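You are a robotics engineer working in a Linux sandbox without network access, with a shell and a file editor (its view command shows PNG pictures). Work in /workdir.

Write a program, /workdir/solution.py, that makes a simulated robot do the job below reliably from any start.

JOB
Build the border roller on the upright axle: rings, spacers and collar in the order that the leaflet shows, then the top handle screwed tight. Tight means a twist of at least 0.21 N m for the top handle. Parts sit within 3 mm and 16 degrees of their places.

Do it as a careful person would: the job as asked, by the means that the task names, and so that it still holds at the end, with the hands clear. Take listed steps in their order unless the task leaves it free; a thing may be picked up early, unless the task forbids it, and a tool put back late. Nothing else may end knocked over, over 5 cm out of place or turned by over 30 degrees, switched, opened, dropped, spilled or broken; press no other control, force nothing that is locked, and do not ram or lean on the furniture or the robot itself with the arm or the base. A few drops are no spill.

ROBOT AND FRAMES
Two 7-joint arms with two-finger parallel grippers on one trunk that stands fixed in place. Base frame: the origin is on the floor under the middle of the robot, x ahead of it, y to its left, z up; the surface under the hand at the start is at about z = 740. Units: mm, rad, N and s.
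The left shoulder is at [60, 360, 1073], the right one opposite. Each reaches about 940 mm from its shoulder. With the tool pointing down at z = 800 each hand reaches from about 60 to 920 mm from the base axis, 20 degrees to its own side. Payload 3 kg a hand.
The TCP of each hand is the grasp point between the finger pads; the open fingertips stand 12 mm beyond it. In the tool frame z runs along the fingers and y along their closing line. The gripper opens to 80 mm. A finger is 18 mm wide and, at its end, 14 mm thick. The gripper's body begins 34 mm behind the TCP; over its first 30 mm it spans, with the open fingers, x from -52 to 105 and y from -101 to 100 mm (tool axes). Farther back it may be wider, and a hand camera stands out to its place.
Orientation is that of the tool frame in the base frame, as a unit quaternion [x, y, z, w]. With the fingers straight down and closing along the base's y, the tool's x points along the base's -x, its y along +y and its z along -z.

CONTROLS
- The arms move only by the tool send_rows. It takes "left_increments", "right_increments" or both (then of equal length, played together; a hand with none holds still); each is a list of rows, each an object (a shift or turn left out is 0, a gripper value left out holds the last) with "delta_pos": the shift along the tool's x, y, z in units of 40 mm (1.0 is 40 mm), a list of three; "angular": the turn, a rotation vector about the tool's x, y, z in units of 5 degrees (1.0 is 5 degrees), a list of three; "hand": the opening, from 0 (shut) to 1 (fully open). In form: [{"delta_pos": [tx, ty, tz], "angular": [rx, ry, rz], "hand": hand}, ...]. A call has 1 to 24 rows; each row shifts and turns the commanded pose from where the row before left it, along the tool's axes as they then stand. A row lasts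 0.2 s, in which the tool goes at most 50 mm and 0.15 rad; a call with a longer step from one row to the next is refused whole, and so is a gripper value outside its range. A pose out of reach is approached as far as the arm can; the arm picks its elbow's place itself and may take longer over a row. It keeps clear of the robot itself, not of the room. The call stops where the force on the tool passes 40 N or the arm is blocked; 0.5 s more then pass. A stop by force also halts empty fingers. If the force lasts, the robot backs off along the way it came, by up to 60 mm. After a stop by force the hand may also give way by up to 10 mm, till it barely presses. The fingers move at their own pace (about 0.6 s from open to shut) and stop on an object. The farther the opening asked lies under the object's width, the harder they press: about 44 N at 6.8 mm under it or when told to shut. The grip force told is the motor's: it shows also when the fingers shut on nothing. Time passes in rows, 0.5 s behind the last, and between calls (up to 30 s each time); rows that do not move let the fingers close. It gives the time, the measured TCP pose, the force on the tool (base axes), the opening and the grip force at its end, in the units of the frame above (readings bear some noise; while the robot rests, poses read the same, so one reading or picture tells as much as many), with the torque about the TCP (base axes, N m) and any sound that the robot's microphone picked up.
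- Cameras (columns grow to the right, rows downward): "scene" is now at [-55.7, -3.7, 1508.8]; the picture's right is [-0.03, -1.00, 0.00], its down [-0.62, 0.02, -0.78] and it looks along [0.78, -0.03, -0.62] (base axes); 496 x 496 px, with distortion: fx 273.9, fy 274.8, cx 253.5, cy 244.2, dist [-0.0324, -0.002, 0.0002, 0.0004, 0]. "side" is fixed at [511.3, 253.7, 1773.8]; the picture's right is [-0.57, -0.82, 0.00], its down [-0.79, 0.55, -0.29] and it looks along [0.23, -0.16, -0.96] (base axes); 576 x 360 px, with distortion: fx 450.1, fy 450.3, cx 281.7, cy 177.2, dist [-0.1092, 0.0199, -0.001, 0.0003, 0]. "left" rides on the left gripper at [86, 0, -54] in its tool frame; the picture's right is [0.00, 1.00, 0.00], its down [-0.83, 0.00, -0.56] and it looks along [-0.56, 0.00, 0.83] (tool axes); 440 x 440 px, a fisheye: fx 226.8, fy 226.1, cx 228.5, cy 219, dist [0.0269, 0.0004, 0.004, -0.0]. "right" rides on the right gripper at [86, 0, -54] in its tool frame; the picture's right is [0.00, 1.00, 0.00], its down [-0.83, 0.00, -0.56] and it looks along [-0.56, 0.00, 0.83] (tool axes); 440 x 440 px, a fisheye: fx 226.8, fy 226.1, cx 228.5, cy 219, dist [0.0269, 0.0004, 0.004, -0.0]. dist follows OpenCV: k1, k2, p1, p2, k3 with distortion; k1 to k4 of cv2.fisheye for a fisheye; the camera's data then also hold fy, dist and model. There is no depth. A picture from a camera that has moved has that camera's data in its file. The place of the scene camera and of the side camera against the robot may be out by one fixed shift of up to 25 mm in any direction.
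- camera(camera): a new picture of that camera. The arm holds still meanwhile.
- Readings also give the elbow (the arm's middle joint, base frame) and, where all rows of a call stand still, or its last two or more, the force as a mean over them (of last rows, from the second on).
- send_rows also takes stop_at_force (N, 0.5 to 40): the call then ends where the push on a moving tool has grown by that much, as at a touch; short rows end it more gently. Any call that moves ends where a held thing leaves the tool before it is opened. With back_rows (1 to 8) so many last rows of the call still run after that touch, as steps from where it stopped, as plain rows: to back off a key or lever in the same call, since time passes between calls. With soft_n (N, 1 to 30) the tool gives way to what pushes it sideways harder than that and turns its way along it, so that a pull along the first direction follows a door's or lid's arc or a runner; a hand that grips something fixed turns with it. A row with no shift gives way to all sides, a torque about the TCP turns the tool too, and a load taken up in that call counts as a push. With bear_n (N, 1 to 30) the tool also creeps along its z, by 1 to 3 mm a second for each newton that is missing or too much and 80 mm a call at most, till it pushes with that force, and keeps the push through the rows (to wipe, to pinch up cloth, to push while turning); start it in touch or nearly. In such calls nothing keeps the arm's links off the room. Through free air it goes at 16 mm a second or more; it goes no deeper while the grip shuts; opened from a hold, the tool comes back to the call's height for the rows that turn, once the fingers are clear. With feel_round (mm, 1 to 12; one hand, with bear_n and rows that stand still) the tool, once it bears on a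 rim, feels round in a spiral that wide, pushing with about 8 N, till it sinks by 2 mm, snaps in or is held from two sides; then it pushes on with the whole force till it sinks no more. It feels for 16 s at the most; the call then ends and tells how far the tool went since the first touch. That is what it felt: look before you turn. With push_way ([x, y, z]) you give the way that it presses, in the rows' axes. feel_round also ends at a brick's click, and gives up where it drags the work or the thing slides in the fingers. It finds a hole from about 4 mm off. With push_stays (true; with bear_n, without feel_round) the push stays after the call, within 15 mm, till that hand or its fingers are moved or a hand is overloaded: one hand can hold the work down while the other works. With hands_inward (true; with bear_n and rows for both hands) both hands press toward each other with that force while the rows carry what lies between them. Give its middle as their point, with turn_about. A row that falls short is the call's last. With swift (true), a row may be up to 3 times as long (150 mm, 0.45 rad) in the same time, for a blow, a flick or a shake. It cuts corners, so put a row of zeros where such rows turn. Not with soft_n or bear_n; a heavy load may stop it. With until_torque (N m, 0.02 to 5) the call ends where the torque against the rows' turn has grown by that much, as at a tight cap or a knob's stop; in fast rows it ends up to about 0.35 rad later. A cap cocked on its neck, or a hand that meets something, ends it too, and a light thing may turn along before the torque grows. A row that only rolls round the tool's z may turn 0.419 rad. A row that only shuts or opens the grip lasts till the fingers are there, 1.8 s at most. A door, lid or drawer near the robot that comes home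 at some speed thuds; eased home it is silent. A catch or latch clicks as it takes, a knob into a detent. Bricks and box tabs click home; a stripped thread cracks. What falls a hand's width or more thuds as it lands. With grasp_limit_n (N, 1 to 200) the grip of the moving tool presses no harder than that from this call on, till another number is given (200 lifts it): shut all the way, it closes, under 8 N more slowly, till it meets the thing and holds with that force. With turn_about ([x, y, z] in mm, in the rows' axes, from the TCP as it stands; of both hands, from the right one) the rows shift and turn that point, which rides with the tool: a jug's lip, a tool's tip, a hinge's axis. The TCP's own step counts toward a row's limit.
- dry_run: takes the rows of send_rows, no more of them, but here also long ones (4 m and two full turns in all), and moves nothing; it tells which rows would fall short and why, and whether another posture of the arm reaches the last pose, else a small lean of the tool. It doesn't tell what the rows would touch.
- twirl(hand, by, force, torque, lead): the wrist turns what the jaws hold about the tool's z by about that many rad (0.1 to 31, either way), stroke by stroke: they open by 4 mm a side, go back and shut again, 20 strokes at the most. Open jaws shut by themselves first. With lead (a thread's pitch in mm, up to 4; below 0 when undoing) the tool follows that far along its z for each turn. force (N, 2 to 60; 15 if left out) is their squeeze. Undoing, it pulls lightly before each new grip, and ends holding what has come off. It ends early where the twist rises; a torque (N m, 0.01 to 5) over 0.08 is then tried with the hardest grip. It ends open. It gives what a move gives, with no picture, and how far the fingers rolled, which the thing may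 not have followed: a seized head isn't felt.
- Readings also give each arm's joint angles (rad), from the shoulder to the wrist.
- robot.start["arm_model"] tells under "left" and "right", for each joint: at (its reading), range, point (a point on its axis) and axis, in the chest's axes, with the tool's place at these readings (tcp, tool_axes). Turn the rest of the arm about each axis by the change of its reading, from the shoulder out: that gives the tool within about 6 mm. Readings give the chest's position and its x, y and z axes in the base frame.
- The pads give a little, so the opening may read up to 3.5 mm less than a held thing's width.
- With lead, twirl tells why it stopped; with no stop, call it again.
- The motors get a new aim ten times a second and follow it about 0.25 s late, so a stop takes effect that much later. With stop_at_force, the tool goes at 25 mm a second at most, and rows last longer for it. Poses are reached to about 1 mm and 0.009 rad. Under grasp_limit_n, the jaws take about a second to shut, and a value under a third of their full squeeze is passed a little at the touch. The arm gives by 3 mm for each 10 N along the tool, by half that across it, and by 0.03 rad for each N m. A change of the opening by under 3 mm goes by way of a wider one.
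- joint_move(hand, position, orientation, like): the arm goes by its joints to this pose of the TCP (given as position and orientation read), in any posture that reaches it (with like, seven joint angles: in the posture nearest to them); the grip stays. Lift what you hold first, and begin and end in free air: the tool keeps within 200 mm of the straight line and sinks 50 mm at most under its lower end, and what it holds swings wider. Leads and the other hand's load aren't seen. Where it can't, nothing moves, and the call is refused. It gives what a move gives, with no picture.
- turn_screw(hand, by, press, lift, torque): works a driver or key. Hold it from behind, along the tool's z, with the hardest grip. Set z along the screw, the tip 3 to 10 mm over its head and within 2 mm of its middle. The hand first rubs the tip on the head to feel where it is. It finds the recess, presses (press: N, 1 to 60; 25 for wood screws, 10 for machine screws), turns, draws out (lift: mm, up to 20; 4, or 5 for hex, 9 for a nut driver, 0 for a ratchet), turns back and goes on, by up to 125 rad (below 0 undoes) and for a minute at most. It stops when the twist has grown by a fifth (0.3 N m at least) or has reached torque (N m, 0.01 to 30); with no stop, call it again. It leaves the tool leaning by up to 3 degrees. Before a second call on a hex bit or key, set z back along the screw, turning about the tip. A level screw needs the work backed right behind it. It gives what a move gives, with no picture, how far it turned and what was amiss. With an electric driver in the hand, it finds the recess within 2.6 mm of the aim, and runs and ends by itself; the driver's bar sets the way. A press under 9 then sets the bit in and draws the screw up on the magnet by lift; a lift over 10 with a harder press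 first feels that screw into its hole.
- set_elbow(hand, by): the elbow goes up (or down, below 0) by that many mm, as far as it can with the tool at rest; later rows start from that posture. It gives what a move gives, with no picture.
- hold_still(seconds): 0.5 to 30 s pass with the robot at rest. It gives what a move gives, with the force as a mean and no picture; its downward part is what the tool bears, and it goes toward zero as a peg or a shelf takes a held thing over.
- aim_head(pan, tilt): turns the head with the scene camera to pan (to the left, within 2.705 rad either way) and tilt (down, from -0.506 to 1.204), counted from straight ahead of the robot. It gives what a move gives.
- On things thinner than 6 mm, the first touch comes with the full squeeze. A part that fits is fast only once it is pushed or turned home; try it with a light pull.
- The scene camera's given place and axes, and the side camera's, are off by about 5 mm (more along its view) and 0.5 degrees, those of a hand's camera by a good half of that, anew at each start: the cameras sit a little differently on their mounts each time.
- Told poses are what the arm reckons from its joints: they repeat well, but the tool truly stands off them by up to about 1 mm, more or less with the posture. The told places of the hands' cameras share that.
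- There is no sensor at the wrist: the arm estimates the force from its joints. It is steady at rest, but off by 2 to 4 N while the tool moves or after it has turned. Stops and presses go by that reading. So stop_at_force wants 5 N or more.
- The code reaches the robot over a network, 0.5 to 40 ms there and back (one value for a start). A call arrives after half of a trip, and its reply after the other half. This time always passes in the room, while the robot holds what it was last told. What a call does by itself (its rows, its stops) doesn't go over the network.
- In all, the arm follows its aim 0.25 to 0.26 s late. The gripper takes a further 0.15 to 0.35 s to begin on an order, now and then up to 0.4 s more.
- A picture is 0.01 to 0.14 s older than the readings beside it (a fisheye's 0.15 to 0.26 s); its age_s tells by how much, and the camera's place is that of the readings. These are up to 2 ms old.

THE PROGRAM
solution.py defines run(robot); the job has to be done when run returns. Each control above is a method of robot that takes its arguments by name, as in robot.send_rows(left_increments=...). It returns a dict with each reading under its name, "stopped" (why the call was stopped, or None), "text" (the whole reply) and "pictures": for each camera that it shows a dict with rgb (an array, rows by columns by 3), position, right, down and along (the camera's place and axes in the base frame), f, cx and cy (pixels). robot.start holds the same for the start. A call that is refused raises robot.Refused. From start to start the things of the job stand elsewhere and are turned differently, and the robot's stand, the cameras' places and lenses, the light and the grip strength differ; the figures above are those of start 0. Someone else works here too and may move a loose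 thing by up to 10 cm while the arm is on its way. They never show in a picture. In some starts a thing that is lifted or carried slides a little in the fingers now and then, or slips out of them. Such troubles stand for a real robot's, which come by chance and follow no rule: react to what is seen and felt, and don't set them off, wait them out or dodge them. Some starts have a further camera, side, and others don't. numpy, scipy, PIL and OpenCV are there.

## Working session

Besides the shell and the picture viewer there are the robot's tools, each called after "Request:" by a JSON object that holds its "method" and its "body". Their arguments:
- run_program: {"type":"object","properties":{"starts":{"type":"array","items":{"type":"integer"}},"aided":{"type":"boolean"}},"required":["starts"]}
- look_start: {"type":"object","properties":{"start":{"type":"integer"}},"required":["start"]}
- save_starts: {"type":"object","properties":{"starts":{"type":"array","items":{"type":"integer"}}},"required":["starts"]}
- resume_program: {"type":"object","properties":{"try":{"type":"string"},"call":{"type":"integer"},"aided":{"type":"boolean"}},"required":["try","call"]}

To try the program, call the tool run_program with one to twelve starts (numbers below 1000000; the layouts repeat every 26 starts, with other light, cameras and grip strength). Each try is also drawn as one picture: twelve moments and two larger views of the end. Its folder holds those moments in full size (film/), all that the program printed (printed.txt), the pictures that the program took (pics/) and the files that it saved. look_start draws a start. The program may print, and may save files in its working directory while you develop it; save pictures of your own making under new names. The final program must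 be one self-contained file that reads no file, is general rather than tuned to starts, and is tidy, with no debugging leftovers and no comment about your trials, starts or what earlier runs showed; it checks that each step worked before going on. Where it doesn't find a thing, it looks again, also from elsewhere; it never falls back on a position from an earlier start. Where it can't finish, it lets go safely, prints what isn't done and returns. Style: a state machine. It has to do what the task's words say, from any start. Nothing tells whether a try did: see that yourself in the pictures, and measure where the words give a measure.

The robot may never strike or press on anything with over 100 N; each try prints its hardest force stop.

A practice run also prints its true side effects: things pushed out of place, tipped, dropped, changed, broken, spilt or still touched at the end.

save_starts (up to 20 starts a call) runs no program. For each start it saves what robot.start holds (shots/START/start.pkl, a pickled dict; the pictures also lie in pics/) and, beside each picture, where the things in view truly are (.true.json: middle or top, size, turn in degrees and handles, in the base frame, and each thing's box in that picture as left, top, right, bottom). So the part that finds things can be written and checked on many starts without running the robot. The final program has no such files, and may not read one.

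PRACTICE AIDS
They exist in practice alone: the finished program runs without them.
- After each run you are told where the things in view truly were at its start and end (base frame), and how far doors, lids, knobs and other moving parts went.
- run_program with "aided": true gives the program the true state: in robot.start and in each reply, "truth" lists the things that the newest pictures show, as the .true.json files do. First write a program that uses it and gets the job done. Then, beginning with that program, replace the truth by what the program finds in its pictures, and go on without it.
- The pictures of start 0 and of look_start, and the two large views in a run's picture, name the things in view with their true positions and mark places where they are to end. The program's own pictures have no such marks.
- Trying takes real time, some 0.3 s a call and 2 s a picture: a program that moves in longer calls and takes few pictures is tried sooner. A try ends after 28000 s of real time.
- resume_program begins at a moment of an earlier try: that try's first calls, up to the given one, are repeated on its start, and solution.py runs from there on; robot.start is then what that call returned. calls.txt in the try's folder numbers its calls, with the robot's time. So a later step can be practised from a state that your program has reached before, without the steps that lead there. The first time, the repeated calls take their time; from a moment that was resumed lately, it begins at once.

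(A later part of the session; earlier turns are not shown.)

Request:
{"method": "run_program", "body": {"starts": [200,201,202,203,204,205,206,207,208,209], "aided": false}}

```text
start 200: the program ran to its end; ended at 618 s after 413 calls; force stops 0; side effects: none; picture: runs/026_start200/film.png
truly, at the start (base frame, mm): line pattern ring middle [842.0, 239.0, 746.0], turned -101.0 degrees; short spacer middle [849.0, -182.0, 744.0], turned -74.0 degrees; wave pattern ring middle [683.0, -91.0, 746.0], turned -89.0 degrees; long spacer middle [809.0, 351.0, 747.0], turned -44.0 degrees; dot pattern ring middle [700.0, -181.0, 746.0], turned -2.0 degrees; long spacer middle [787.0, -193.0, 747.0], turned 32.0 degrees; diamond pattern ring middle [612.0, 71.0, 746.0], turned -1.0 degrees; short spacer middle [712.0, 134.0, 744.0], turned 37.0 degrees; bar pattern ring middle [761.0, 266.0, 746.0], turned 50.0 degrees; brass collar middle [616.0, -241.0, 744.0], turned 73.0 degrees; top handle middle [906.0, -328.0, 773.0], turned 92.0 degrees; roller axle middle [777.0, 10.0, 845.0], turned -90.0 degrees
truly, at the end (base frame, mm): line pattern ring middle [777.0, 10.0, 822.0], turned -154.0 degrees; short spacer middle [777.0, 10.0, 832.0], turned -33.0 degrees; wave pattern ring middle [777.0, 10.0, 843.0], turned -33.0 degrees; long spacer middle [777.0, 10.0, 883.0], turned -94.0 degrees; dot pattern ring middle [777.0, 10.0, 870.0], turned 86.0 degrees; long spacer middle [777.0, 10.0, 856.0], turned 86.0 degrees; diamond pattern ring middle [777.0, 10.0, 897.0], turned -94.0 degrees; short spacer middle [777.0, 10.0, 907.0], turned 26.0 degrees; bar pattern ring middle [777.0, 10.0, 918.0], turned -34.0 degrees; brass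 collar middle [777.0, 10.0, 928.0], turned -154.0 degrees; top handle middle [777.0, 10.0, 966.0], turned 102.0 degrees; short bar middle [747.0, -597.0, 756.0], turned 0.0 degrees; long bar middle [747.0, -649.0, 756.0], turned 0.0 degrees; border roller leaflet middle [1004.0, 225.0, 873.0], turned -86.0 degrees; bar rest middle [747.0, -675.0, 746.0], turned -90.0 degrees; short bar middle [747.0, -701.0, 756.0], turned 0.0 degrees
Done: the roller is built and its handle is tight.
ODD

start 201: the program ran to its end; ended at 647 s after 425 calls; force stops 0; side effects: none; picture: runs/026_start201/film.png
truly, at the start (base frame, mm): line pattern ring middle [822.0, 263.0, 746.0], turned -90.0 degrees; short spacer middle [683.0, -183.0, 744.0], turned -76.0 degrees; wave pattern ring middle [635.0, -82.0, 746.0], turned -65.0 degrees; long spacer middle [658.0, 329.0, 747.0], turned -37.0 degrees; dot pattern ring middle [808.0, -291.0, 746.0], turned -22.0 degrees; long spacer middle [746.0, -114.0, 747.0], turned 32.0 degrees; diamond pattern ring middle [607.0, 113.0, 746.0], turned 34.0 degrees; short spacer middle [805.0, 116.0, 744.0], turned 26.0 degrees; bar pattern ring middle [623.0, 198.0, 746.0], turned 82.0 degrees; brass collar middle [604.0, -210.0, 744.0], turned 80.0 degrees; top handle middle [660.0, -365.0, 773.0], turned 84.0 degrees; short bar middle [747.0, -597.0, 756.0], turned 0.0 degrees
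truly, at the end (base frame, mm): line pattern ring middle [777.0, 10.0, 822.0], turned -151.0 degrees; short spacer middle [777.0, 10.0, 907.0], turned 29.0 degrees; wave pattern ring middle [777.0, 10.0, 843.0], turned 29.0 degrees; long spacer middle [777.0, 10.0, 883.0], turned -151.0 degrees; dot pattern ring middle [777.0, 10.0, 870.0], turned 29.0 degrees; long spacer middle [777.0, 11.0, 856.0], turned 30.0 degrees; diamond pattern ring middle [777.0, 10.0, 897.0], turned -91.0 degrees; short spacer middle [777.0, 10.0, 832.0], turned 29.0 degrees; bar pattern ring middle [777.0, 10.0, 918.0], turned -31.0 degrees; brass collar middle [777.0, 10.0, 928.0], turned -152.0 degrees; top handle middle [777.0, 10.0, 966.0], turned 150.0 degrees; short bar middle [747.0, -597.0, 756.0], turned 0.0 degrees; long bar middle [747.0, -649.0, 756.0], turned 0.0 degrees; border roller leaflet middle [1026.0, 231.0, 873.0], turned -77.0 degrees; bar rest middle [747.0, -675.0, 746.0], turned -90.0 degrees; short bar middle [747.0, -701.0, 756.0], turned 0.0 degrees
Done: the roller is built and its handle is tight.
ODD

start 202: the program ran to its end; ended at 682 s after 435 calls; force stops 0; side effects: none; picture: runs/026_start202/film.png
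truly, at the start (base frame, mm): line pattern ring middle [826.0, 268.0, 746.0], turned -88.0 degrees; short spacer middle [608.0, -164.0, 744.0], turned -102.0 degrees; wave pattern ring middle [677.0, -114.0, 746.0], turned -58.0 degrees; long spacer middle [660.0, 296.0, 747.0], turned -14.0 degrees; dot pattern ring middle [804.0, -276.0, 746.0], turned -52.0 degrees; long spacer middle [765.0, -188.0, 747.0], turned 1.0 degrees; diamond pattern ring middle [695.0, 104.0, 746.0], turned 27.0 degrees; short spacer middle [819.0, 105.0, 744.0], turned 54.0 degrees; bar pattern ring middle [607.0, 207.0, 746.0], turned 43.0 degrees; brass collar middle [647.0, -245.0, 744.0], turned 91.0 degrees; top handle middle [899.0, -273.0, 773.0], turned 105.0 degrees; roller axle middle [777.0, 10.0, 845.0], turned -90.0 degrees
truly, at the end (base frame, mm): line pattern ring middle [777.0, 11.0, 822.0], turned -153.0 degrees; short spacer middle [777.0, 10.0, 907.0], turned -35.0 degrees; wave pattern ring middle [777.0, 10.0, 843.0], turned -33.0 degrees; long spacer middle [777.0, 10.0, 883.0], turned -94.0 degrees; dot pattern ring middle [777.0, 10.0, 870.0], turned 27.0 degrees; long spacer middle [777.0, 10.0, 856.0], turned 27.0 degrees; diamond pattern ring middle [777.0, 10.0, 897.0], turned 25.0 degrees; short spacer middle [777.0, 10.0, 832.0], turned 87.0 degrees; bar pattern ring middle [777.0, 10.0, 918.0], turned -94.0 degrees; brass collar middle [777.0, 10.0, 928.0], turned -154.0 degrees; top handle middle [777.0, 10.0, 966.0], turned 89.0 degrees; short bar middle [747.0, -597.0, 756.0], turned 0.0 degrees; long bar middle [747.0, -649.0, 756.0], turned 0.0 degrees; bar rest middle [747.0, -675.0, 746.0], turned -90.0 degrees; short bar middle [747.0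, -701.0, 756.0], turned 0.0 degrees; roller axle middle [777.0, 10.0, 845.0], turned -93.0 degrees
Done: the roller is built and its handle is tight.
ODD 3:pick>back_off

start 203: the program ran to its end; ended at 625 s after 415 calls; force stops 0; side effects: none; picture: runs/026_start203/film.png
truly, at the start (base frame, mm): line pattern ring middle [801.0, 232.0, 746.0], turned -93.0 degrees; short spacer middle [813.0, -158.0, 744.0], turned -73.0 degrees; wave pattern ring middle [644.0, -103.0, 746.0], turned -28.0 degrees; long spacer middle [860.0, 352.0, 747.0], turned -64.0 degrees; dot pattern ring middle [809.0, -240.0, 746.0], turned 6.0 degrees; long spacer middle [752.0, -147.0, 747.0], turned -1.0 degrees; diamond pattern ring middle [647.0, 68.0, 746.0], turned 26.0 degrees; short spacer middle [720.0, 93.0, 744.0], turned 46.0 degrees; bar pattern ring middle [614.0, 246.0, 746.0], turned 69.0 degrees; brass collar middle [608.0, -316.0, 744.0], turned 94.0 degrees; top handle middle [820.0, -384.0, 773.0], turned 101.0 degrees; roller axle middle [777.0, 10.0, 845.0], turned -90.0 degrees
truly, at the end (base frame, mm): line pattern ring middle [777.0, 10.0, 822.0], turned -153.0 degrees; short spacer middle [777.0, 10.0, 907.0], turned -95.0 degrees; wave pattern ring middle [777.0, 11.0, 843.0], turned 27.0 degrees; long spacer middle [777.0, 10.0, 883.0], turned -94.0 degrees; dot pattern ring middle [777.0, 10.0, 870.0], turned 86.0 degrees; long spacer middle [777.0, 10.0, 856.0], turned 27.0 degrees; diamond pattern ring middle [777.0, 10.0, 897.0], turned -34.0 degrees; short spacer middle [777.0, 10.0, 832.0], turned 27.0 degrees; bar pattern ring middle [777.0, 10.0, 918.0], turned -35.0 degrees; brass collar middle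 [777.0, 10.0, 928.0], turned -154.0 degrees; top handle middle [777.0, 10.0, 966.0], turned 150.0 degrees; short bar middle [747.0, -597.0, 756.0], turned 0.0 degrees; long bar middle [747.0, -649.0, 756.0], turned 0.0 degrees; bar rest middle [747.0, -675.0, 746.0], turned -90.0 degrees; short bar middle [747.0, -701.0, 756.0], turned 0.0 degrees; border roller leaflet middle [1085.0, 232.0, 873.0], turned -77.0 degrees
Done: the roller is built and its handle is tight.
ODD

start 204: the program ran to its end; ended at 643 s after 433 calls; force stops 0; side effects: none; picture: runs/026_start204/film.png
truly, at the start (base frame, mm): line pattern ring middle [795.0, 261.0, 746.0], turned -102.0 degrees; short spacer middle [785.0, -305.0, 744.0], turned -41.0 degrees; wave pattern ring middle [641.0, -117.0, 746.0], turned -79.0 degrees; long spacer middle [736.0, 328.0, 747.0], turned -38.0 degrees; dot pattern ring middle [723.0, -153.0, 746.0], turned -48.0 degrees; long spacer middle [839.0, -182.0, 747.0], turned -27.0 degrees; diamond pattern ring middle [712.0, 150.0, 746.0], turned 23.0 degrees; short spacer middle [814.0, 160.0, 744.0], turned 22.0 degrees; bar pattern ring middle [664.0, 272.0, 746.0], turned 84.0 degrees; brass collar middle [639.0, -246.0, 744.0], turned 41.0 degrees; top handle middle [669.0, -368.0, 773.0], turned 108.0 degrees; roller axle middle [777.0, 10.0, 845.0], turned -90.0 degrees
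truly, at the end (base frame, mm): line pattern ring middle [777.0, 10.0, 822.0], turned -154.0 degrees; short spacer middle [777.0, 10.0, 907.0], turned 86.0 degrees; wave pattern ring middle [777.0, 10.0, 843.0], turned -34.0 degrees; long spacer middle [777.0, 10.0, 856.0], turned -153.0 degrees; dot pattern ring middle [777.0, 10.0, 870.0], turned -34.0 degrees; long spacer middle [777.0, 10.0, 883.0], turned 26.0 degrees; diamond pattern ring middle [777.0, 10.0, 897.0], turned -34.0 degrees; short spacer middle [777.0, 10.0, 832.0], turned 26.0 degrees; bar pattern ring middle [777.0, 10.0, 918.0], turned -95.0 degrees; brass collar middle [777.0, 10.0, 928.0], turned 146.0 degrees; top handle middle [777.0, 10.0, 966.0], turned 163.0 degrees; short bar middle [747.0, -597.0, 756.0], turned 0.0 degrees; long bar middle [747.0, -649.0, 756.0], turned 0.0 degrees; bar rest middle [747.0, -675.0, 746.0], turned -90.0 degrees; short bar middle [747.0, -701.0, 756.0], turned 0.0 degrees; border roller leaflet middle [1023.0, 150.0, 873.0], turned -106.0 degrees
Done: the roller is built and its handle is tight.
ODD 8:carry>recover

start 205: the program ran to its end; ended at 665 s after 431 calls; force stops 0; side effects: none; picture: runs/026_start205/film.png
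truly, at the start (base frame, mm): line pattern ring middle [820.0, 237.0, 746.0], turned -105.0 degrees; short spacer middle [841.0, -207.0, 744.0], turned -74.0 degrees; wave pattern ring middle [692.0, -66.0, 746.0], turned -27.0 degrees; long spacer middle [695.0, 380.0, 747.0], turned -55.0 degrees; dot pattern ring middle [747.0, -151.0, 746.0], turned -37.0 degrees; long spacer middle [841.0, -102.0, 747.0], turned 26.0 degrees; diamond pattern ring middle [656.0, 123.0, 746.0], turned -8.0 degrees; short spacer middle [829.0, 161.0, 744.0], turned 14.0 degrees; bar pattern ring middle [731.0, 249.0, 746.0], turned 33.0 degrees; brass collar middle [589.0, -333.0, 744.0], turned 63.0 degrees; top handle middle [904.0, -266.0, 773.0], turned 53.0 degrees; roller axle middle [777.0, 10.0, 845.0], turned -90.0 degrees
truly, at the end (base frame, mm): line pattern ring middle [777.0, 10.0, 822.0], turned -153.0 degrees; short spacer middle [777.0, 10.0, 907.0], turned -33.0 degrees; wave pattern ring middle [777.0, 10.0, 843.0], turned -33.0 degrees; long spacer middle [777.0, 10.0, 883.0], turned 147.0 degrees; dot pattern ring middle [777.0, 10.0, 870.0], turned 87.0 degrees; long spacer middle [777.0, 10.0, 856.0], turned -33.0 degrees; diamond pattern ring middle [777.0, 10.0, 897.0], turned -94.0 degrees; short spacer middle [777.0, 10.0, 832.0], turned 27.0 degrees; bar pattern ring middle [777.0, 10.0, 918.0], turned -94.0 degrees; brass collar middle [777.0, 10.0, 928.0], turned -156.0 degrees; top handle middle [777.0, 10.0, 966.0], turned 29.0 degrees; short bar middle [747.0, -597.0, 756.0], turned 0.0 degrees; long bar middle [747.0, -649.0, 756.0], turned 0.0 degrees; bar rest middle [747.0, -675.0, 746.0], turned -90.0 degrees; border roller leaflet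 middle [996.0, 172.0, 873.0], turned -99.0 degrees; short bar middle [747.0, -701.0, 756.0], turned 0.0 degrees
Done: the roller is built and its handle is tight.
ODD 4:pick>back_off

start 206: the program ran to its end; ended at 684 s after 450 calls; force stops 0; side effects: none; picture: runs/026_start206/film.png
truly, at the start (base frame, mm): line pattern ring middle [796.0, 261.0, 746.0], turned -102.0 degrees; short spacer middle [627.0, -251.0, 744.0], turned -80.0 degrees; wave pattern ring middle [678.0, -106.0, 746.0], turned -19.0 degrees; long spacer middle [775.0, 382.0, 747.0], turned -25.0 degrees; dot pattern ring middle [919.0, -196.0, 746.0], turned -16.0 degrees; long spacer middle [887.0, -73.0, 747.0], turned 20.0 degrees; diamond pattern ring middle [666.0, 173.0, 746.0], turned 22.0 degrees; short spacer middle [777.0, 188.0, 744.0], turned -3.0 degrees; bar pattern ring middle [654.0, 291.0, 746.0], turned 23.0 degrees; brass collar middle [630.0, -341.0, 744.0], turned 54.0 degrees; top handle middle [790.0, -352.0, 773.0], turned 90.0 degrees; roller axle middle [777.0, 10.0, 845.0], turned -90.0 degrees
truly, at the end (base frame, mm): line pattern ring middle [777.0, 10.0, 822.0], turned -153.0 degrees; short spacer middle [777.0, 10.0, 832.0], turned 87.0 degrees; wave pattern ring middle [777.0, 10.0, 843.0], turned 26.0 degrees; long spacer middle [777.0, 10.0, 883.0], turned -93.0 degrees; dot pattern ring middle [777.0, 10.0, 870.0], turned -34.0 degrees; long spacer middle [777.0, 10.0, 856.0], turned -34.0 degrees; diamond pattern ring middle [777.0, 10.0, 897.0], turned -93.0 degrees; short spacer middle [777.0, 10.0, 907.0], turned -34.0 degrees; bar pattern ring middle [777.0, 10.0, 918.0], turned -93.0 degrees; brass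 collar middle [777.0, 10.0, 928.0], turned 145.0 degrees; top handle middle [777.0, 10.0, 966.0], turned 161.0 degrees; short bar middle [747.0, -597.0, 756.0], turned 0.0 degrees; long bar middle [747.0, -649.0, 756.0], turned 0.0 degrees; bar rest middle [747.0, -675.0, 746.0], turned -90.0 degrees; short bar middle [747.0, -701.0, 756.0], turned 0.0 degrees; border roller leaflet middle [1075.0, 249.0, 873.0], turned -103.0 degrees
Done: the roller is built and its handle is tight.
ODD 1:carry>recover 1:pick>back_off

start 207: the program ran to its end; ended at 661 s after 423 calls; force stops 0; side effects: none; picture: runs/026_start207/film.png
truly, at the start (base frame, mm): line pattern ring middle [812.0, 276.0, 746.0], turned -70.0 degrees; short spacer middle [624.0, -242.0, 744.0], turned -95.0 degrees; wave pattern ring middle [597.0, -91.0, 746.0], turned -56.0 degrees; long spacer middle [789.0, 369.0, 747.0], turned -72.0 degrees; dot pattern ring middle [717.0, -123.0, 746.0], turned -48.0 degrees; long spacer middle [791.0, -84.0, 747.0], turned 0.0 degrees; diamond pattern ring middle [743.0, 149.0, 746.0], turned 39.0 degrees; short spacer middle [822.0, 180.0, 744.0], turned 5.0 degrees; bar pattern ring middle [628.0, 280.0, 746.0], turned 75.0 degrees; brass collar middle [591.0, -313.0, 744.0], turned 59.0 degrees; top handle middle [666.0, -321.0, 773.0], turned 65.0 degrees; roller axle middle [777.0, 10.0, 845.0], turned -90.0 degrees
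truly, at the end (base frame, mm): line pattern ring middle [777.0, 10.0, 822.0], turned -154.0 degrees; short spacer middle [777.0, 10.0, 907.0], turned 25.0 degrees; wave pattern ring middle [777.0, 10.0, 843.0], turned 26.0 degrees; long spacer middle [777.0, 10.0, 883.0], turned -154.0 degrees; dot pattern ring middle [777.0, 10.0, 870.0], turned -34.0 degrees; long spacer middle [777.0, 10.0, 856.0], turned -34.0 degrees; diamond pattern ring middle [777.0, 10.0, 897.0], turned 27.0 degrees; short spacer middle [777.0, 10.0, 832.0], turned -34.0 degrees; bar pattern ring middle [777.0, 10.0, 918.0], turned -34.0 degrees; brass collar middle [777.0, 10.0, 928.0], turned 145.0 degrees; top handle middle [777.0, 10.0, 966.0], turned 148.0 degrees; short bar middle [747.0, -597.0, 756.0], turned 0.0 degrees; long bar middle [747.0, -649.0, 756.0], turned 0.0 degrees; bar rest middle [747.0, -675.0, 746.0], turned -90.0 degrees; short bar middle [747.0, -701.0, 756.0], turned 0.0 degrees; border roller leaflet middle [1056.0, 185.0, 873.0], turned -104.0 degrees
Done: the roller is built and its handle is tight.
ODD

start 208: the program ran to its end; ended at 658 s after 420 calls; force stops 0; side effects: none; picture: runs/026_start208/film.png
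truly, at the start (base frame, mm): line pattern ring middle [823.0, 274.0, 746.0], turned -66.0 degrees; short spacer middle [829.0, -298.0, 744.0], turned -77.0 degrees; wave pattern ring middle [722.0, -189.0, 746.0], turned -90.0 degrees; long spacer middle [658.0, 377.0, 747.0], turned -71.0 degrees; dot pattern ring middle [900.0, -145.0, 746.0], turned -9.0 degrees; long spacer middle [794.0, -131.0, 747.0], turned -43.0 degrees; diamond pattern ring middle [656.0, 135.0, 746.0], turned 40.0 degrees; short spacer middle [848.0, 67.0, 744.0], turned 54.0 degrees; bar pattern ring middle [706.0, 228.0, 746.0], turned 20.0 degrees; brass collar middle [611.0, -357.0, 744.0], turned 76.0 degrees; top handle middle [800.0, -351.0, 773.0], turned 101.0 degrees
truly, at the end (base frame, mm): line pattern ring middle [777.0, 11.0, 822.0], turned -154.0 degrees; short spacer middle [777.0, 10.0, 907.0], turned 25.0 degrees; wave pattern ring middle [777.0, 10.0, 843.0], turned -33.0 degrees; long spacer middle [777.0, 11.0, 883.0], turned 146.0 degrees; dot pattern ring middle [777.0, 11.0, 870.0], turned 26.0 degrees; long spacer middle [777.0, 10.0, 856.0], turned -33.0 degrees; diamond pattern ring middle [777.0, 11.0, 897.0], turned -34.0 degrees; short spacer middle [777.0, 11.0, 832.0], turned 86.0 degrees; bar pattern ring middle [777.0, 10.0, 918.0], turned -95.0 degrees; brass collar middle [777.0, 10.0, 928.0], turned -155.0 degrees; top handle middle [777.0, 10.0, 966.0], turned 164.0 degrees; short bar middle [747.0, -597.0, 756.0], turned 0.0 degrees; long bar middle [747.0, -649.0, 756.0], turned 0.0 degrees; bar rest middle [747.0, -675.0, 746.0], turned -90.0 degrees; short bar middle [747.0, -701.0, 756.0], turned 0.0 degrees; roller axle middle [777.0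, 10.0, 845.0], turned -94.0 degrees
Done: the roller is built and its handle is tight.
ODD

start 209: the program ran to its end; ended at 648 s after 437 calls; force stops 0; side effects: none; picture: runs/026_start209/film.png
truly, at the start (base frame, mm): line pattern ring middle [835.0, 232.0, 746.0], turned -106.0 degrees; short spacer middle [641.0, -151.0, 744.0], turned -107.0 degrees; wave pattern ring middle [694.0, -70.0, 746.0], turned -84.0 degrees; long spacer middle [876.0, 374.0, 747.0], turned -31.0 degrees; dot pattern ring middle [808.0, -243.0, 746.0], turned 8.0 degrees; long spacer middle [764.0, -153.0, 747.0], turned -4.0 degrees; diamond pattern ring middle [660.0, 38.0, 746.0], turned -11.0 degrees; short spacer middle [747.0, 130.0, 744.0], turned 26.0 degrees; bar pattern ring middle [745.0, 263.0, 746.0], turned 75.0 degrees; brass collar middle [705.0, -321.0, 744.0], turned 40.0 degrees; top handle middle [877.0, -309.0, 773.0], turned 101.0 degrees; roller axle middle [777.0, 10.0, 845.0], turned -90.0 degrees
truly, at the end (base frame, mm): line pattern ring middle [777.0, 10.0, 822.0], turned -93.0 degrees; short spacer middle [777.0, 10.0, 907.0], turned -34.0 degrees; wave pattern ring middle [777.0, 10.0, 843.0], turned -92.0 degrees; long spacer middle [777.0, 10.0, 856.0], turned -33.0 degrees; dot pattern ring middle [777.0, 10.0, 870.0], turned 26.0 degrees; long spacer middle [777.0, 10.0, 883.0], turned 26.0 degrees; diamond pattern ring middle [777.0, 10.0, 897.0], turned -34.0 degrees; short spacer middle [777.0, 10.0, 832.0], turned 28.0 degrees; bar pattern ring middle [777.0, 10.0, 918.0], turned -34.0 degrees; brass collar middle [777.0, 10.0, 928.0], turned 146.0 degrees; top handle middle [777.0, 10.0,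 966.0], turned 107.0 degrees; short bar middle [747.0, -597.0, 756.0], turned 0.0 degrees; long bar middle [747.0, -649.0, 756.0], turned 0.0 degrees; bar rest middle [747.0, -675.0, 746.0], turned -90.0 degrees; short bar middle [747.0, -701.0, 756.0], turned 0.0 degrees; border roller leaflet middle [983.0, 111.0, 873.0], turned -91.0 degrees
Done: the roller is built and its handle is tight.
ODD 0:pick>back_off 10:hover>choose 10:choose>searchx3
```

```bash
cd /workdir && cat an2.py; python an2.py 026
```

```text
import re,sys,glob,numpy as np
for f in sorted(sum([glob.glob(f'runs/{r}_start*/out.txt') for r in sys.argv[1:]],[])):
    t=open(f).read()
    if '== finish' not in t: continue
    seg=t[t.rindex('== screw'):t.index('== finish')]
    rows=[(float(m[1]),float(m[2]),float(m[3]),m[4]) for m in re.finditer(r' h(-?\d+) .*? Tz (\S+) w (\S+) (stopped)?',seg)]
    strokes=[];cur=[]
    for h,tz,w,st in rows:
        if w>30:
            if cur: strokes.append(cur); cur=[]
        else: cur.append((h,tz,w,st))
    strokes.append(cur); last=strokes[-1]; k=len(last)-1
    base=[s[k][1] for s in strokes[3:-2] if len(s)>k]
    print(f[5:-8],len(strokes),'base %.2f sd %.2f'%(np.mean(base),np.std(base)),'last',[(int(h),round(tz-np.mean([s[i][1] for s in strokes[3:-2]]),2),w,st and 'S' or '') for i,(h,tz,w,st) in enumerate(last)][1:])
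026_start200 25 base 0.03 sd 0.09 last [(30, np.float64(0.26), 23.8, ''), (10, np.float64(0.7), 24.1, ''), (-10, np.float64(0.58), 26.6, '')]
026_start201 26 base -0.04 sd 0.10 last [(46, np.float64(0.03), 25.9, 'S')]
026_start202 25 base -0.06 sd 0.11 last [(29, np.float64(0.14), 23.6, ''), (10, np.float64(0.51), 23.6, ''), (-10, np.float64(1.08), 25.2, '')]
026_start203 25 base -0.02 sd 0.10 last [(29, np.float64(0.08), 23.6, ''), (10, np.float64(0.53), 23.6, ''), (-10, np.float64(0.68), 25.2, '')]
026_start204 25 base 0.04 sd 0.09 last [(30, np.float64(0.19), 23.8, ''), (10, np.float64(0.54), 24.1, ''), (-10, np.float64(0.39), 27.0, '')]
026_start205 25 base -0.04 sd 0.15 last [(29, np.float64(-0.1), 23.7, ''), (10, np.float64(0.67), 23.7, ''), (-10, np.float64(0.64), 25.2, '')]
026_start206 25 base 0.00 sd 0.07 last [(29, np.float64(0.38), 23.7, ''), (10, np.float64(0.55), 23.7, ''), (-10, np.float64(0.4), 26.7, '')]
026_start207 25 base 0.03 sd 0.10 last [(29, np.float64(-0.04), 23.6, ''), (9, np.float64(0.49), 23.6, ''), (-10, np.float64(0.68), 25.1, '')]
026_start208 25 base 0.02 sd 0.10 last [(29, np.float64(0.18), 23.8, ''), (10, np.float64(0.45), 24.6, ''), (-11, np.float64(0.23), 27.3, '')]
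026_start209 25 base 0.05 sd 0.10 last [(29, np.float64(0.28), 23.8, ''), (10, np.float64(0.38), 24.9, '')]
```

View /workdir/runs/026_start206/film.png

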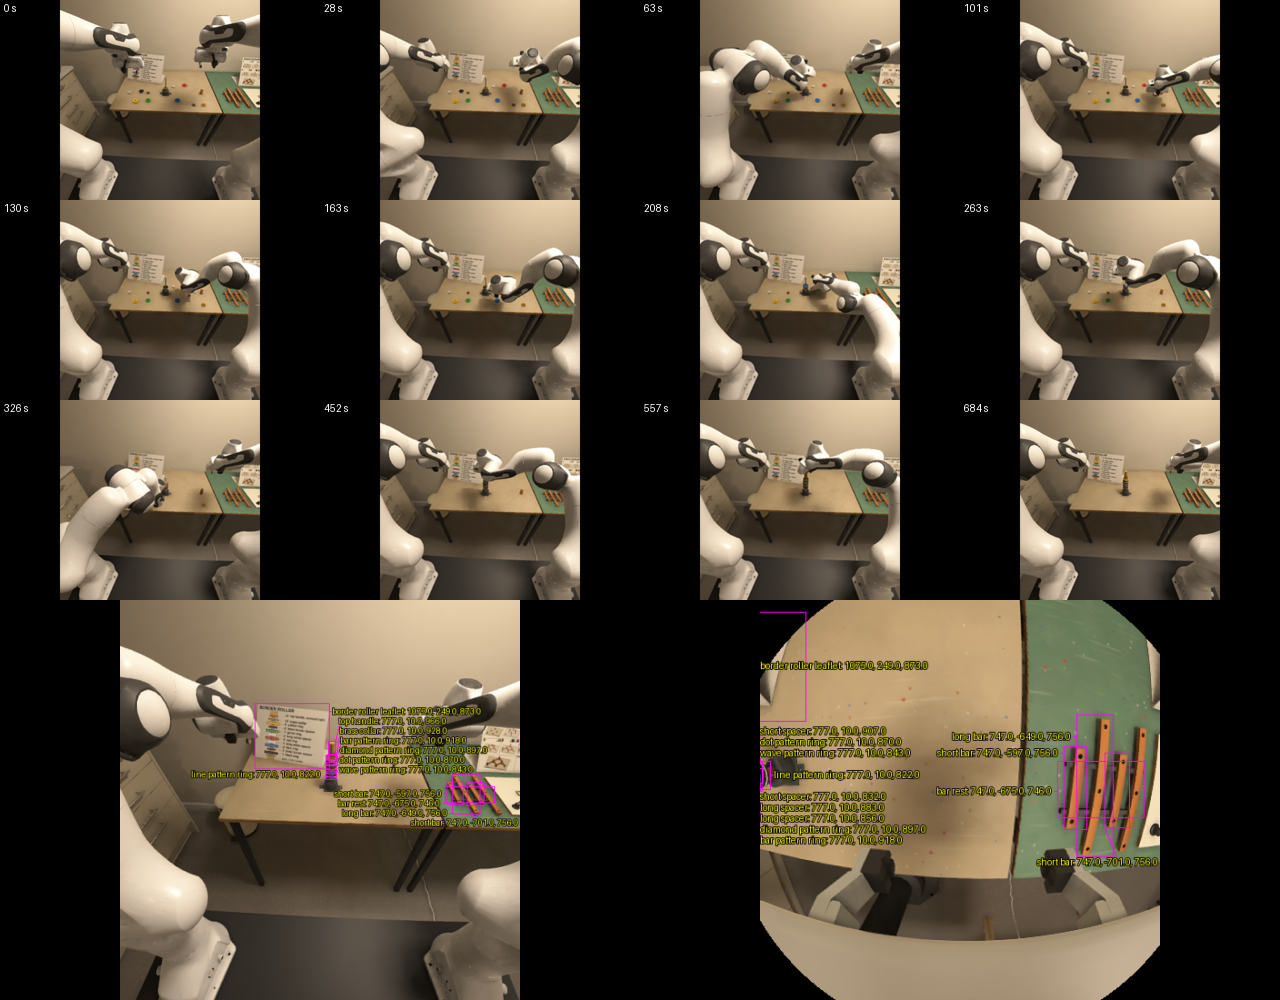

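```bash
cd /workdir && grep -B16 "== finish" runs/026_start201/out.txt | cut -c1-170; echo; grep -A42 "== carry 1 short" runs/026_start206/out.txt | head -60 | cut -c1-220
```

```text
#407 t620.1 r n1 [776.9  10.4 985.3] h-11 l20 F [-0.8, -0.7, -1.3] Tz -0.1 w 37.6   
#408 t622.3 r n8 [777.6  10.5 986.5] h49 l20 F [-0.4, -1.2, -0.4] Tz 0.11 w 37.6   
#409 t623.6 r n1 [777.6  10.6 986.5] h49 l20 F [0.1, -1.6, -0.9] Tz 0.17 w 23.7   
#410 t624.7 r n3 [777.7   9.3 986.9] h29 l20 F [0.6, 0.4, 0.6] Tz -0.23 w 23.7   
#411 t625.9 r n3 [777.7   9.5 986.8] h9 l20 F [-0.2, 0.0, 1.2] Tz -0.04 w 23.7   
#412 t627.0 r n3 [777.8   9.6 986.7] h-11 l20 F [-1.1, 1.5, 1.4] Tz -0.11 w 23.7   
#413 t628.1 r n1 [777.7   9.3 985.7] h-11 l20 F [-0.6, 0.5, -1.1] Tz 0.1 w 37.6   
#414 t630.3 r n8 [778.    9.7 987.8] h49 l20 F [-0.1, -0.6, -0.3] Tz 0.08 w 37.6   
#415 t631.6 r n1 [777.8  10.  987.7] h49 l20 F [-0.2, 0.1, -0.7] Tz 0.09 w 23.6   
#416 t632.7 r n3 [777.1  10.1 987.6] h29 l20 F [0.7, 0.2, 1.3] Tz 0.23 w 23.7   
#417 t633.9 r n3 [777.   10.  987.5] h10 l20 F [1.7, 2.6, 4.4] Tz 0.32 w 23.7   
#418 t635.1 r n3 [777.1  10.  987.4] h-10 l20 F [-0.8, 0.7, 4.7] Tz 0.74 w 24.8   
#419 t636.2 r n1 [777.4  10.  985.3] h-11 l20 F [-1.4, 0.0, -0.4] Tz 0.08 w 37.6   
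#420 t638.4 r n8 [776.7   9.5 986.9] h49 l20 F [0.1, 1.1, -0.3] Tz 0.12 w 37.6   
#421 t639.5 r n1 [776.7   9.5 986.8] h49 l20 F [-0.7, 1.2, -0.7] Tz 0.04 w 25.1   
#422 t640.4 r n3 [777.1  10.4 987.2] h46 l20 F [0.1, 0.7, -0.7] Tz -0.01 w 25.9 stopped in row 2 (right hand): the torque grew by the amount asked; th  
== finish 10 top handle

== carry 1 short brown spacer
#61 t101.5 r n20 [ 700.5 -270.1  811.5] h-1 l-0 F [3.9, 0.8, 0.9] Tz 0.08 w 30.8   
#62 t103.9 r n20 [729.  -65.9 811.7] h14 l26 F [2.8, 3.5, -0.3] Tz -0.08 w 0.0 stopped in row 10 (right hand): the held thing left the tool; the comm  
== recover 1 short brown spacer
#63 t105.2 r n1 [729.2 -67.6 811.7] h14 l26 F [4.0, 1.9, 0.6] Tz -0.01 w 46.2   
#64 t108.1 r n12 [ 728.9  -66.8 1016.7] h14 l26 F [3.6, 2.0, -0.2] Tz -0.01 w 80.0   
#66 picture 15 right 
    parts [('lon', 774, 382, 0.65), ('bra', 631, -342, 0.66), ('top', 791, -351, 0.29), ('lon', 888, -71, 0.55), ('blu', 679, -105, 0.53), ('red', 920, -194, 0.48), ('yel', 654, 293, 0.41), ('gre', 667, 175, 0.37), ('sho
== choose 1 short brown spacer
== hover 1 short brown spacer
#67 t115.3 r n17 [ 693.3 -170.6  827.5] h-68 l30 F [1.7, 0.3, 0.1] Tz -0.11 w 46.0   
#69 picture 16 right 
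    parts [('lon', 774, 382, 0.65), ('top', 791, -351, 0.29), ('yel', 654, 293, 0.41), ('gre', 667, 175, 0.37), ('sho', 778, 192, 0.47), ('bra', 631, -342, 0.64), ('lon', 889, -73, 0.6), ('red', 921, -196, 0.56), ('sho',
== pick 1 short brown spacer
#70 t118.6 r n1 [ 694.1 -171.2  802.8] h-68 l30 F [1.4, 1.1, 0.1] Tz -0.21 w 46.0   
#71 t120.3 r n6 [ 694.  -171.3  779.2] h-68 l30 F [1.2, -0.5, 0.2] Tz -0.04 w 46.0   
#73 picture 17 right 
    seen part [ 694.9 -169.8  744.5] [11.8  0.   0. ] 0.18
== back_off 1 short brown spacer
#74 t122.5 r n3 [ 693.6 -171.1  826.7] h-68 l30 F [0.6, -0.9, 0.3] Tz 0.01 w 46.0   
#75 t123.2 r n1 [ 693.5 -171.2  826.4] h-68 l30 F [1.0, -0.9, 0.0] Tz -0.01 w 46.0   
#77 picture 18 right 
    parts [('lon', 774, 382, 0.65), ('top', 791, -351, 0.29), ('yel', 654, 293, 0.41), ('gre', 667, 175, 0.37), ('sho', 778, 192, 0.47), ('bra', 631, -342, 0.65), ('lon', 889, -73, 0.6), ('red', 921, -195, 0.56), ('sho',
== choose 1 short brown spacer
== hover 1 short brown spacer
#78 t130.2 r n18 [ 756.8 -226.2  829. ] h-61 l35 F [0.4, 1.5, 0.0] Tz -0.04 w 46.0   
#80 picture 19 right 
    parts [('lon', 774, 382, 0.65), ('yel', 654, 293, 0.41), ('gre', 667, 175, 0.37), ('sho', 778, 192, 0.47), ('blu', 679, -107, 0.46), ('top', 791, -353, 0.61), ('lon', 888, -73, 0.64), ('bra', 631, -341, 0.62), ('red'
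== pick 1 short brown spacer
#81 t133.6 r n1 [ 756.1 -226.   802.2] h-62 l35 F [-0.1, 0.6, -0.2] Tz -0.02 w 46.0   
#82 t135.3 r n6 [ 755.8 -226.   778.8] h-61 l35 F [0.7, -0.2, 0.7] Tz 0.04 w 46.0   
#84 picture 20 right 
    seen part [ 756.4 -225.8  744.5] [19.6  0.   0. ] 0.61
#85 t138.5 r n8 [ 755.6 -224.9  756.6] h-61 l35 F [-0.8, -0.8, 0.1] Tz 0.03 w 46.0   
#87 picture 21 right 
    seen part [ 756.6 -226.1  744.5] [15.6  0.   0. ] 0.62
#88 t141.3 r n1 [ 755.6 -224.9  756.8] h-61 l35 F [-0.8, -0.6, 0.1] Tz 0.07 w 30.8   
== carry 1 short brown spacer
#89 t146.2 r n22 [737.1   3.3 974.9] h11 l35 F [0.6, 0.6, -0.7] Tz 0.02 w 30.8   
== aim 1 short brown spacer
#91 picture 22 right 
    fit_held [736.7   3.5 965.7] [90.8  0.  -0.1] 0.55
    seen hold(foot [-10.7  -0.1  14.8] lean 35.0 twist 17.4) 0.55
    fit_tip [776.9  11.  947. ] [89.7  0.   0. ] 0.75
== thread 1 short brown spacer
#92 t149.0 r n4 [776.9  11.2 977.4] h12 l35 F [1.2, 0.5, 0.0] Tz -0.01 w 30.8   
#93 t154.0 r n22 [776.9  11.2 912.7] h12 l35 F [-0.5, 0.0, 1.1] Tz 0.04 w 30.8   
#94 t155.1 r n1 [776.9  11.2 912.8] h12 l35 F [-0.8, 0.0, 0.6] Tz 0.06 w 45.8   
== inspect 1 short brown spacer
#95 t156.2 r n3 [777.   11.4 966.6] h12 l35 F [-0.7, 1.1, -1.3] Tz 0.01 w 45.8   
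#96 t157.5 r n4 [661.9 -24.6 951.7] h17 l45 F [-1.9, -0.3, -0.2] Tz -0.05 w 45.8   
#98 picture 23 right 
    fit_threaded 837.00 0.55
== choose 2 blue ring
== hover 2 blue ring
#99 t161.8 r n13 [ 678.9 -107.3  827.3] h-20 l30 F [-0.2, -0.6, 0.3] Tz -0.07 w 63.7   
#101 picture 24 right 
    parts [('lon', 774, 382, 0.65), ('yel', 654, 293, 0.41), ('gre', 667, 175, 0.37), ('sho', 778, 192, 0.47), ('top', 791, -353, 0.61), ('bra', 631, -341, 0.62), ('red', 921, -195, 0.58), ('lon', 889, -72, 0.64), ('blu'
== pick 2 blue ring
#102 t163.8 r n1 [ 677.7 -105.5  803. ] h-20 l30 F [-1.0, 0.3, 0.4] Tz -0.06 w 63.7   
```

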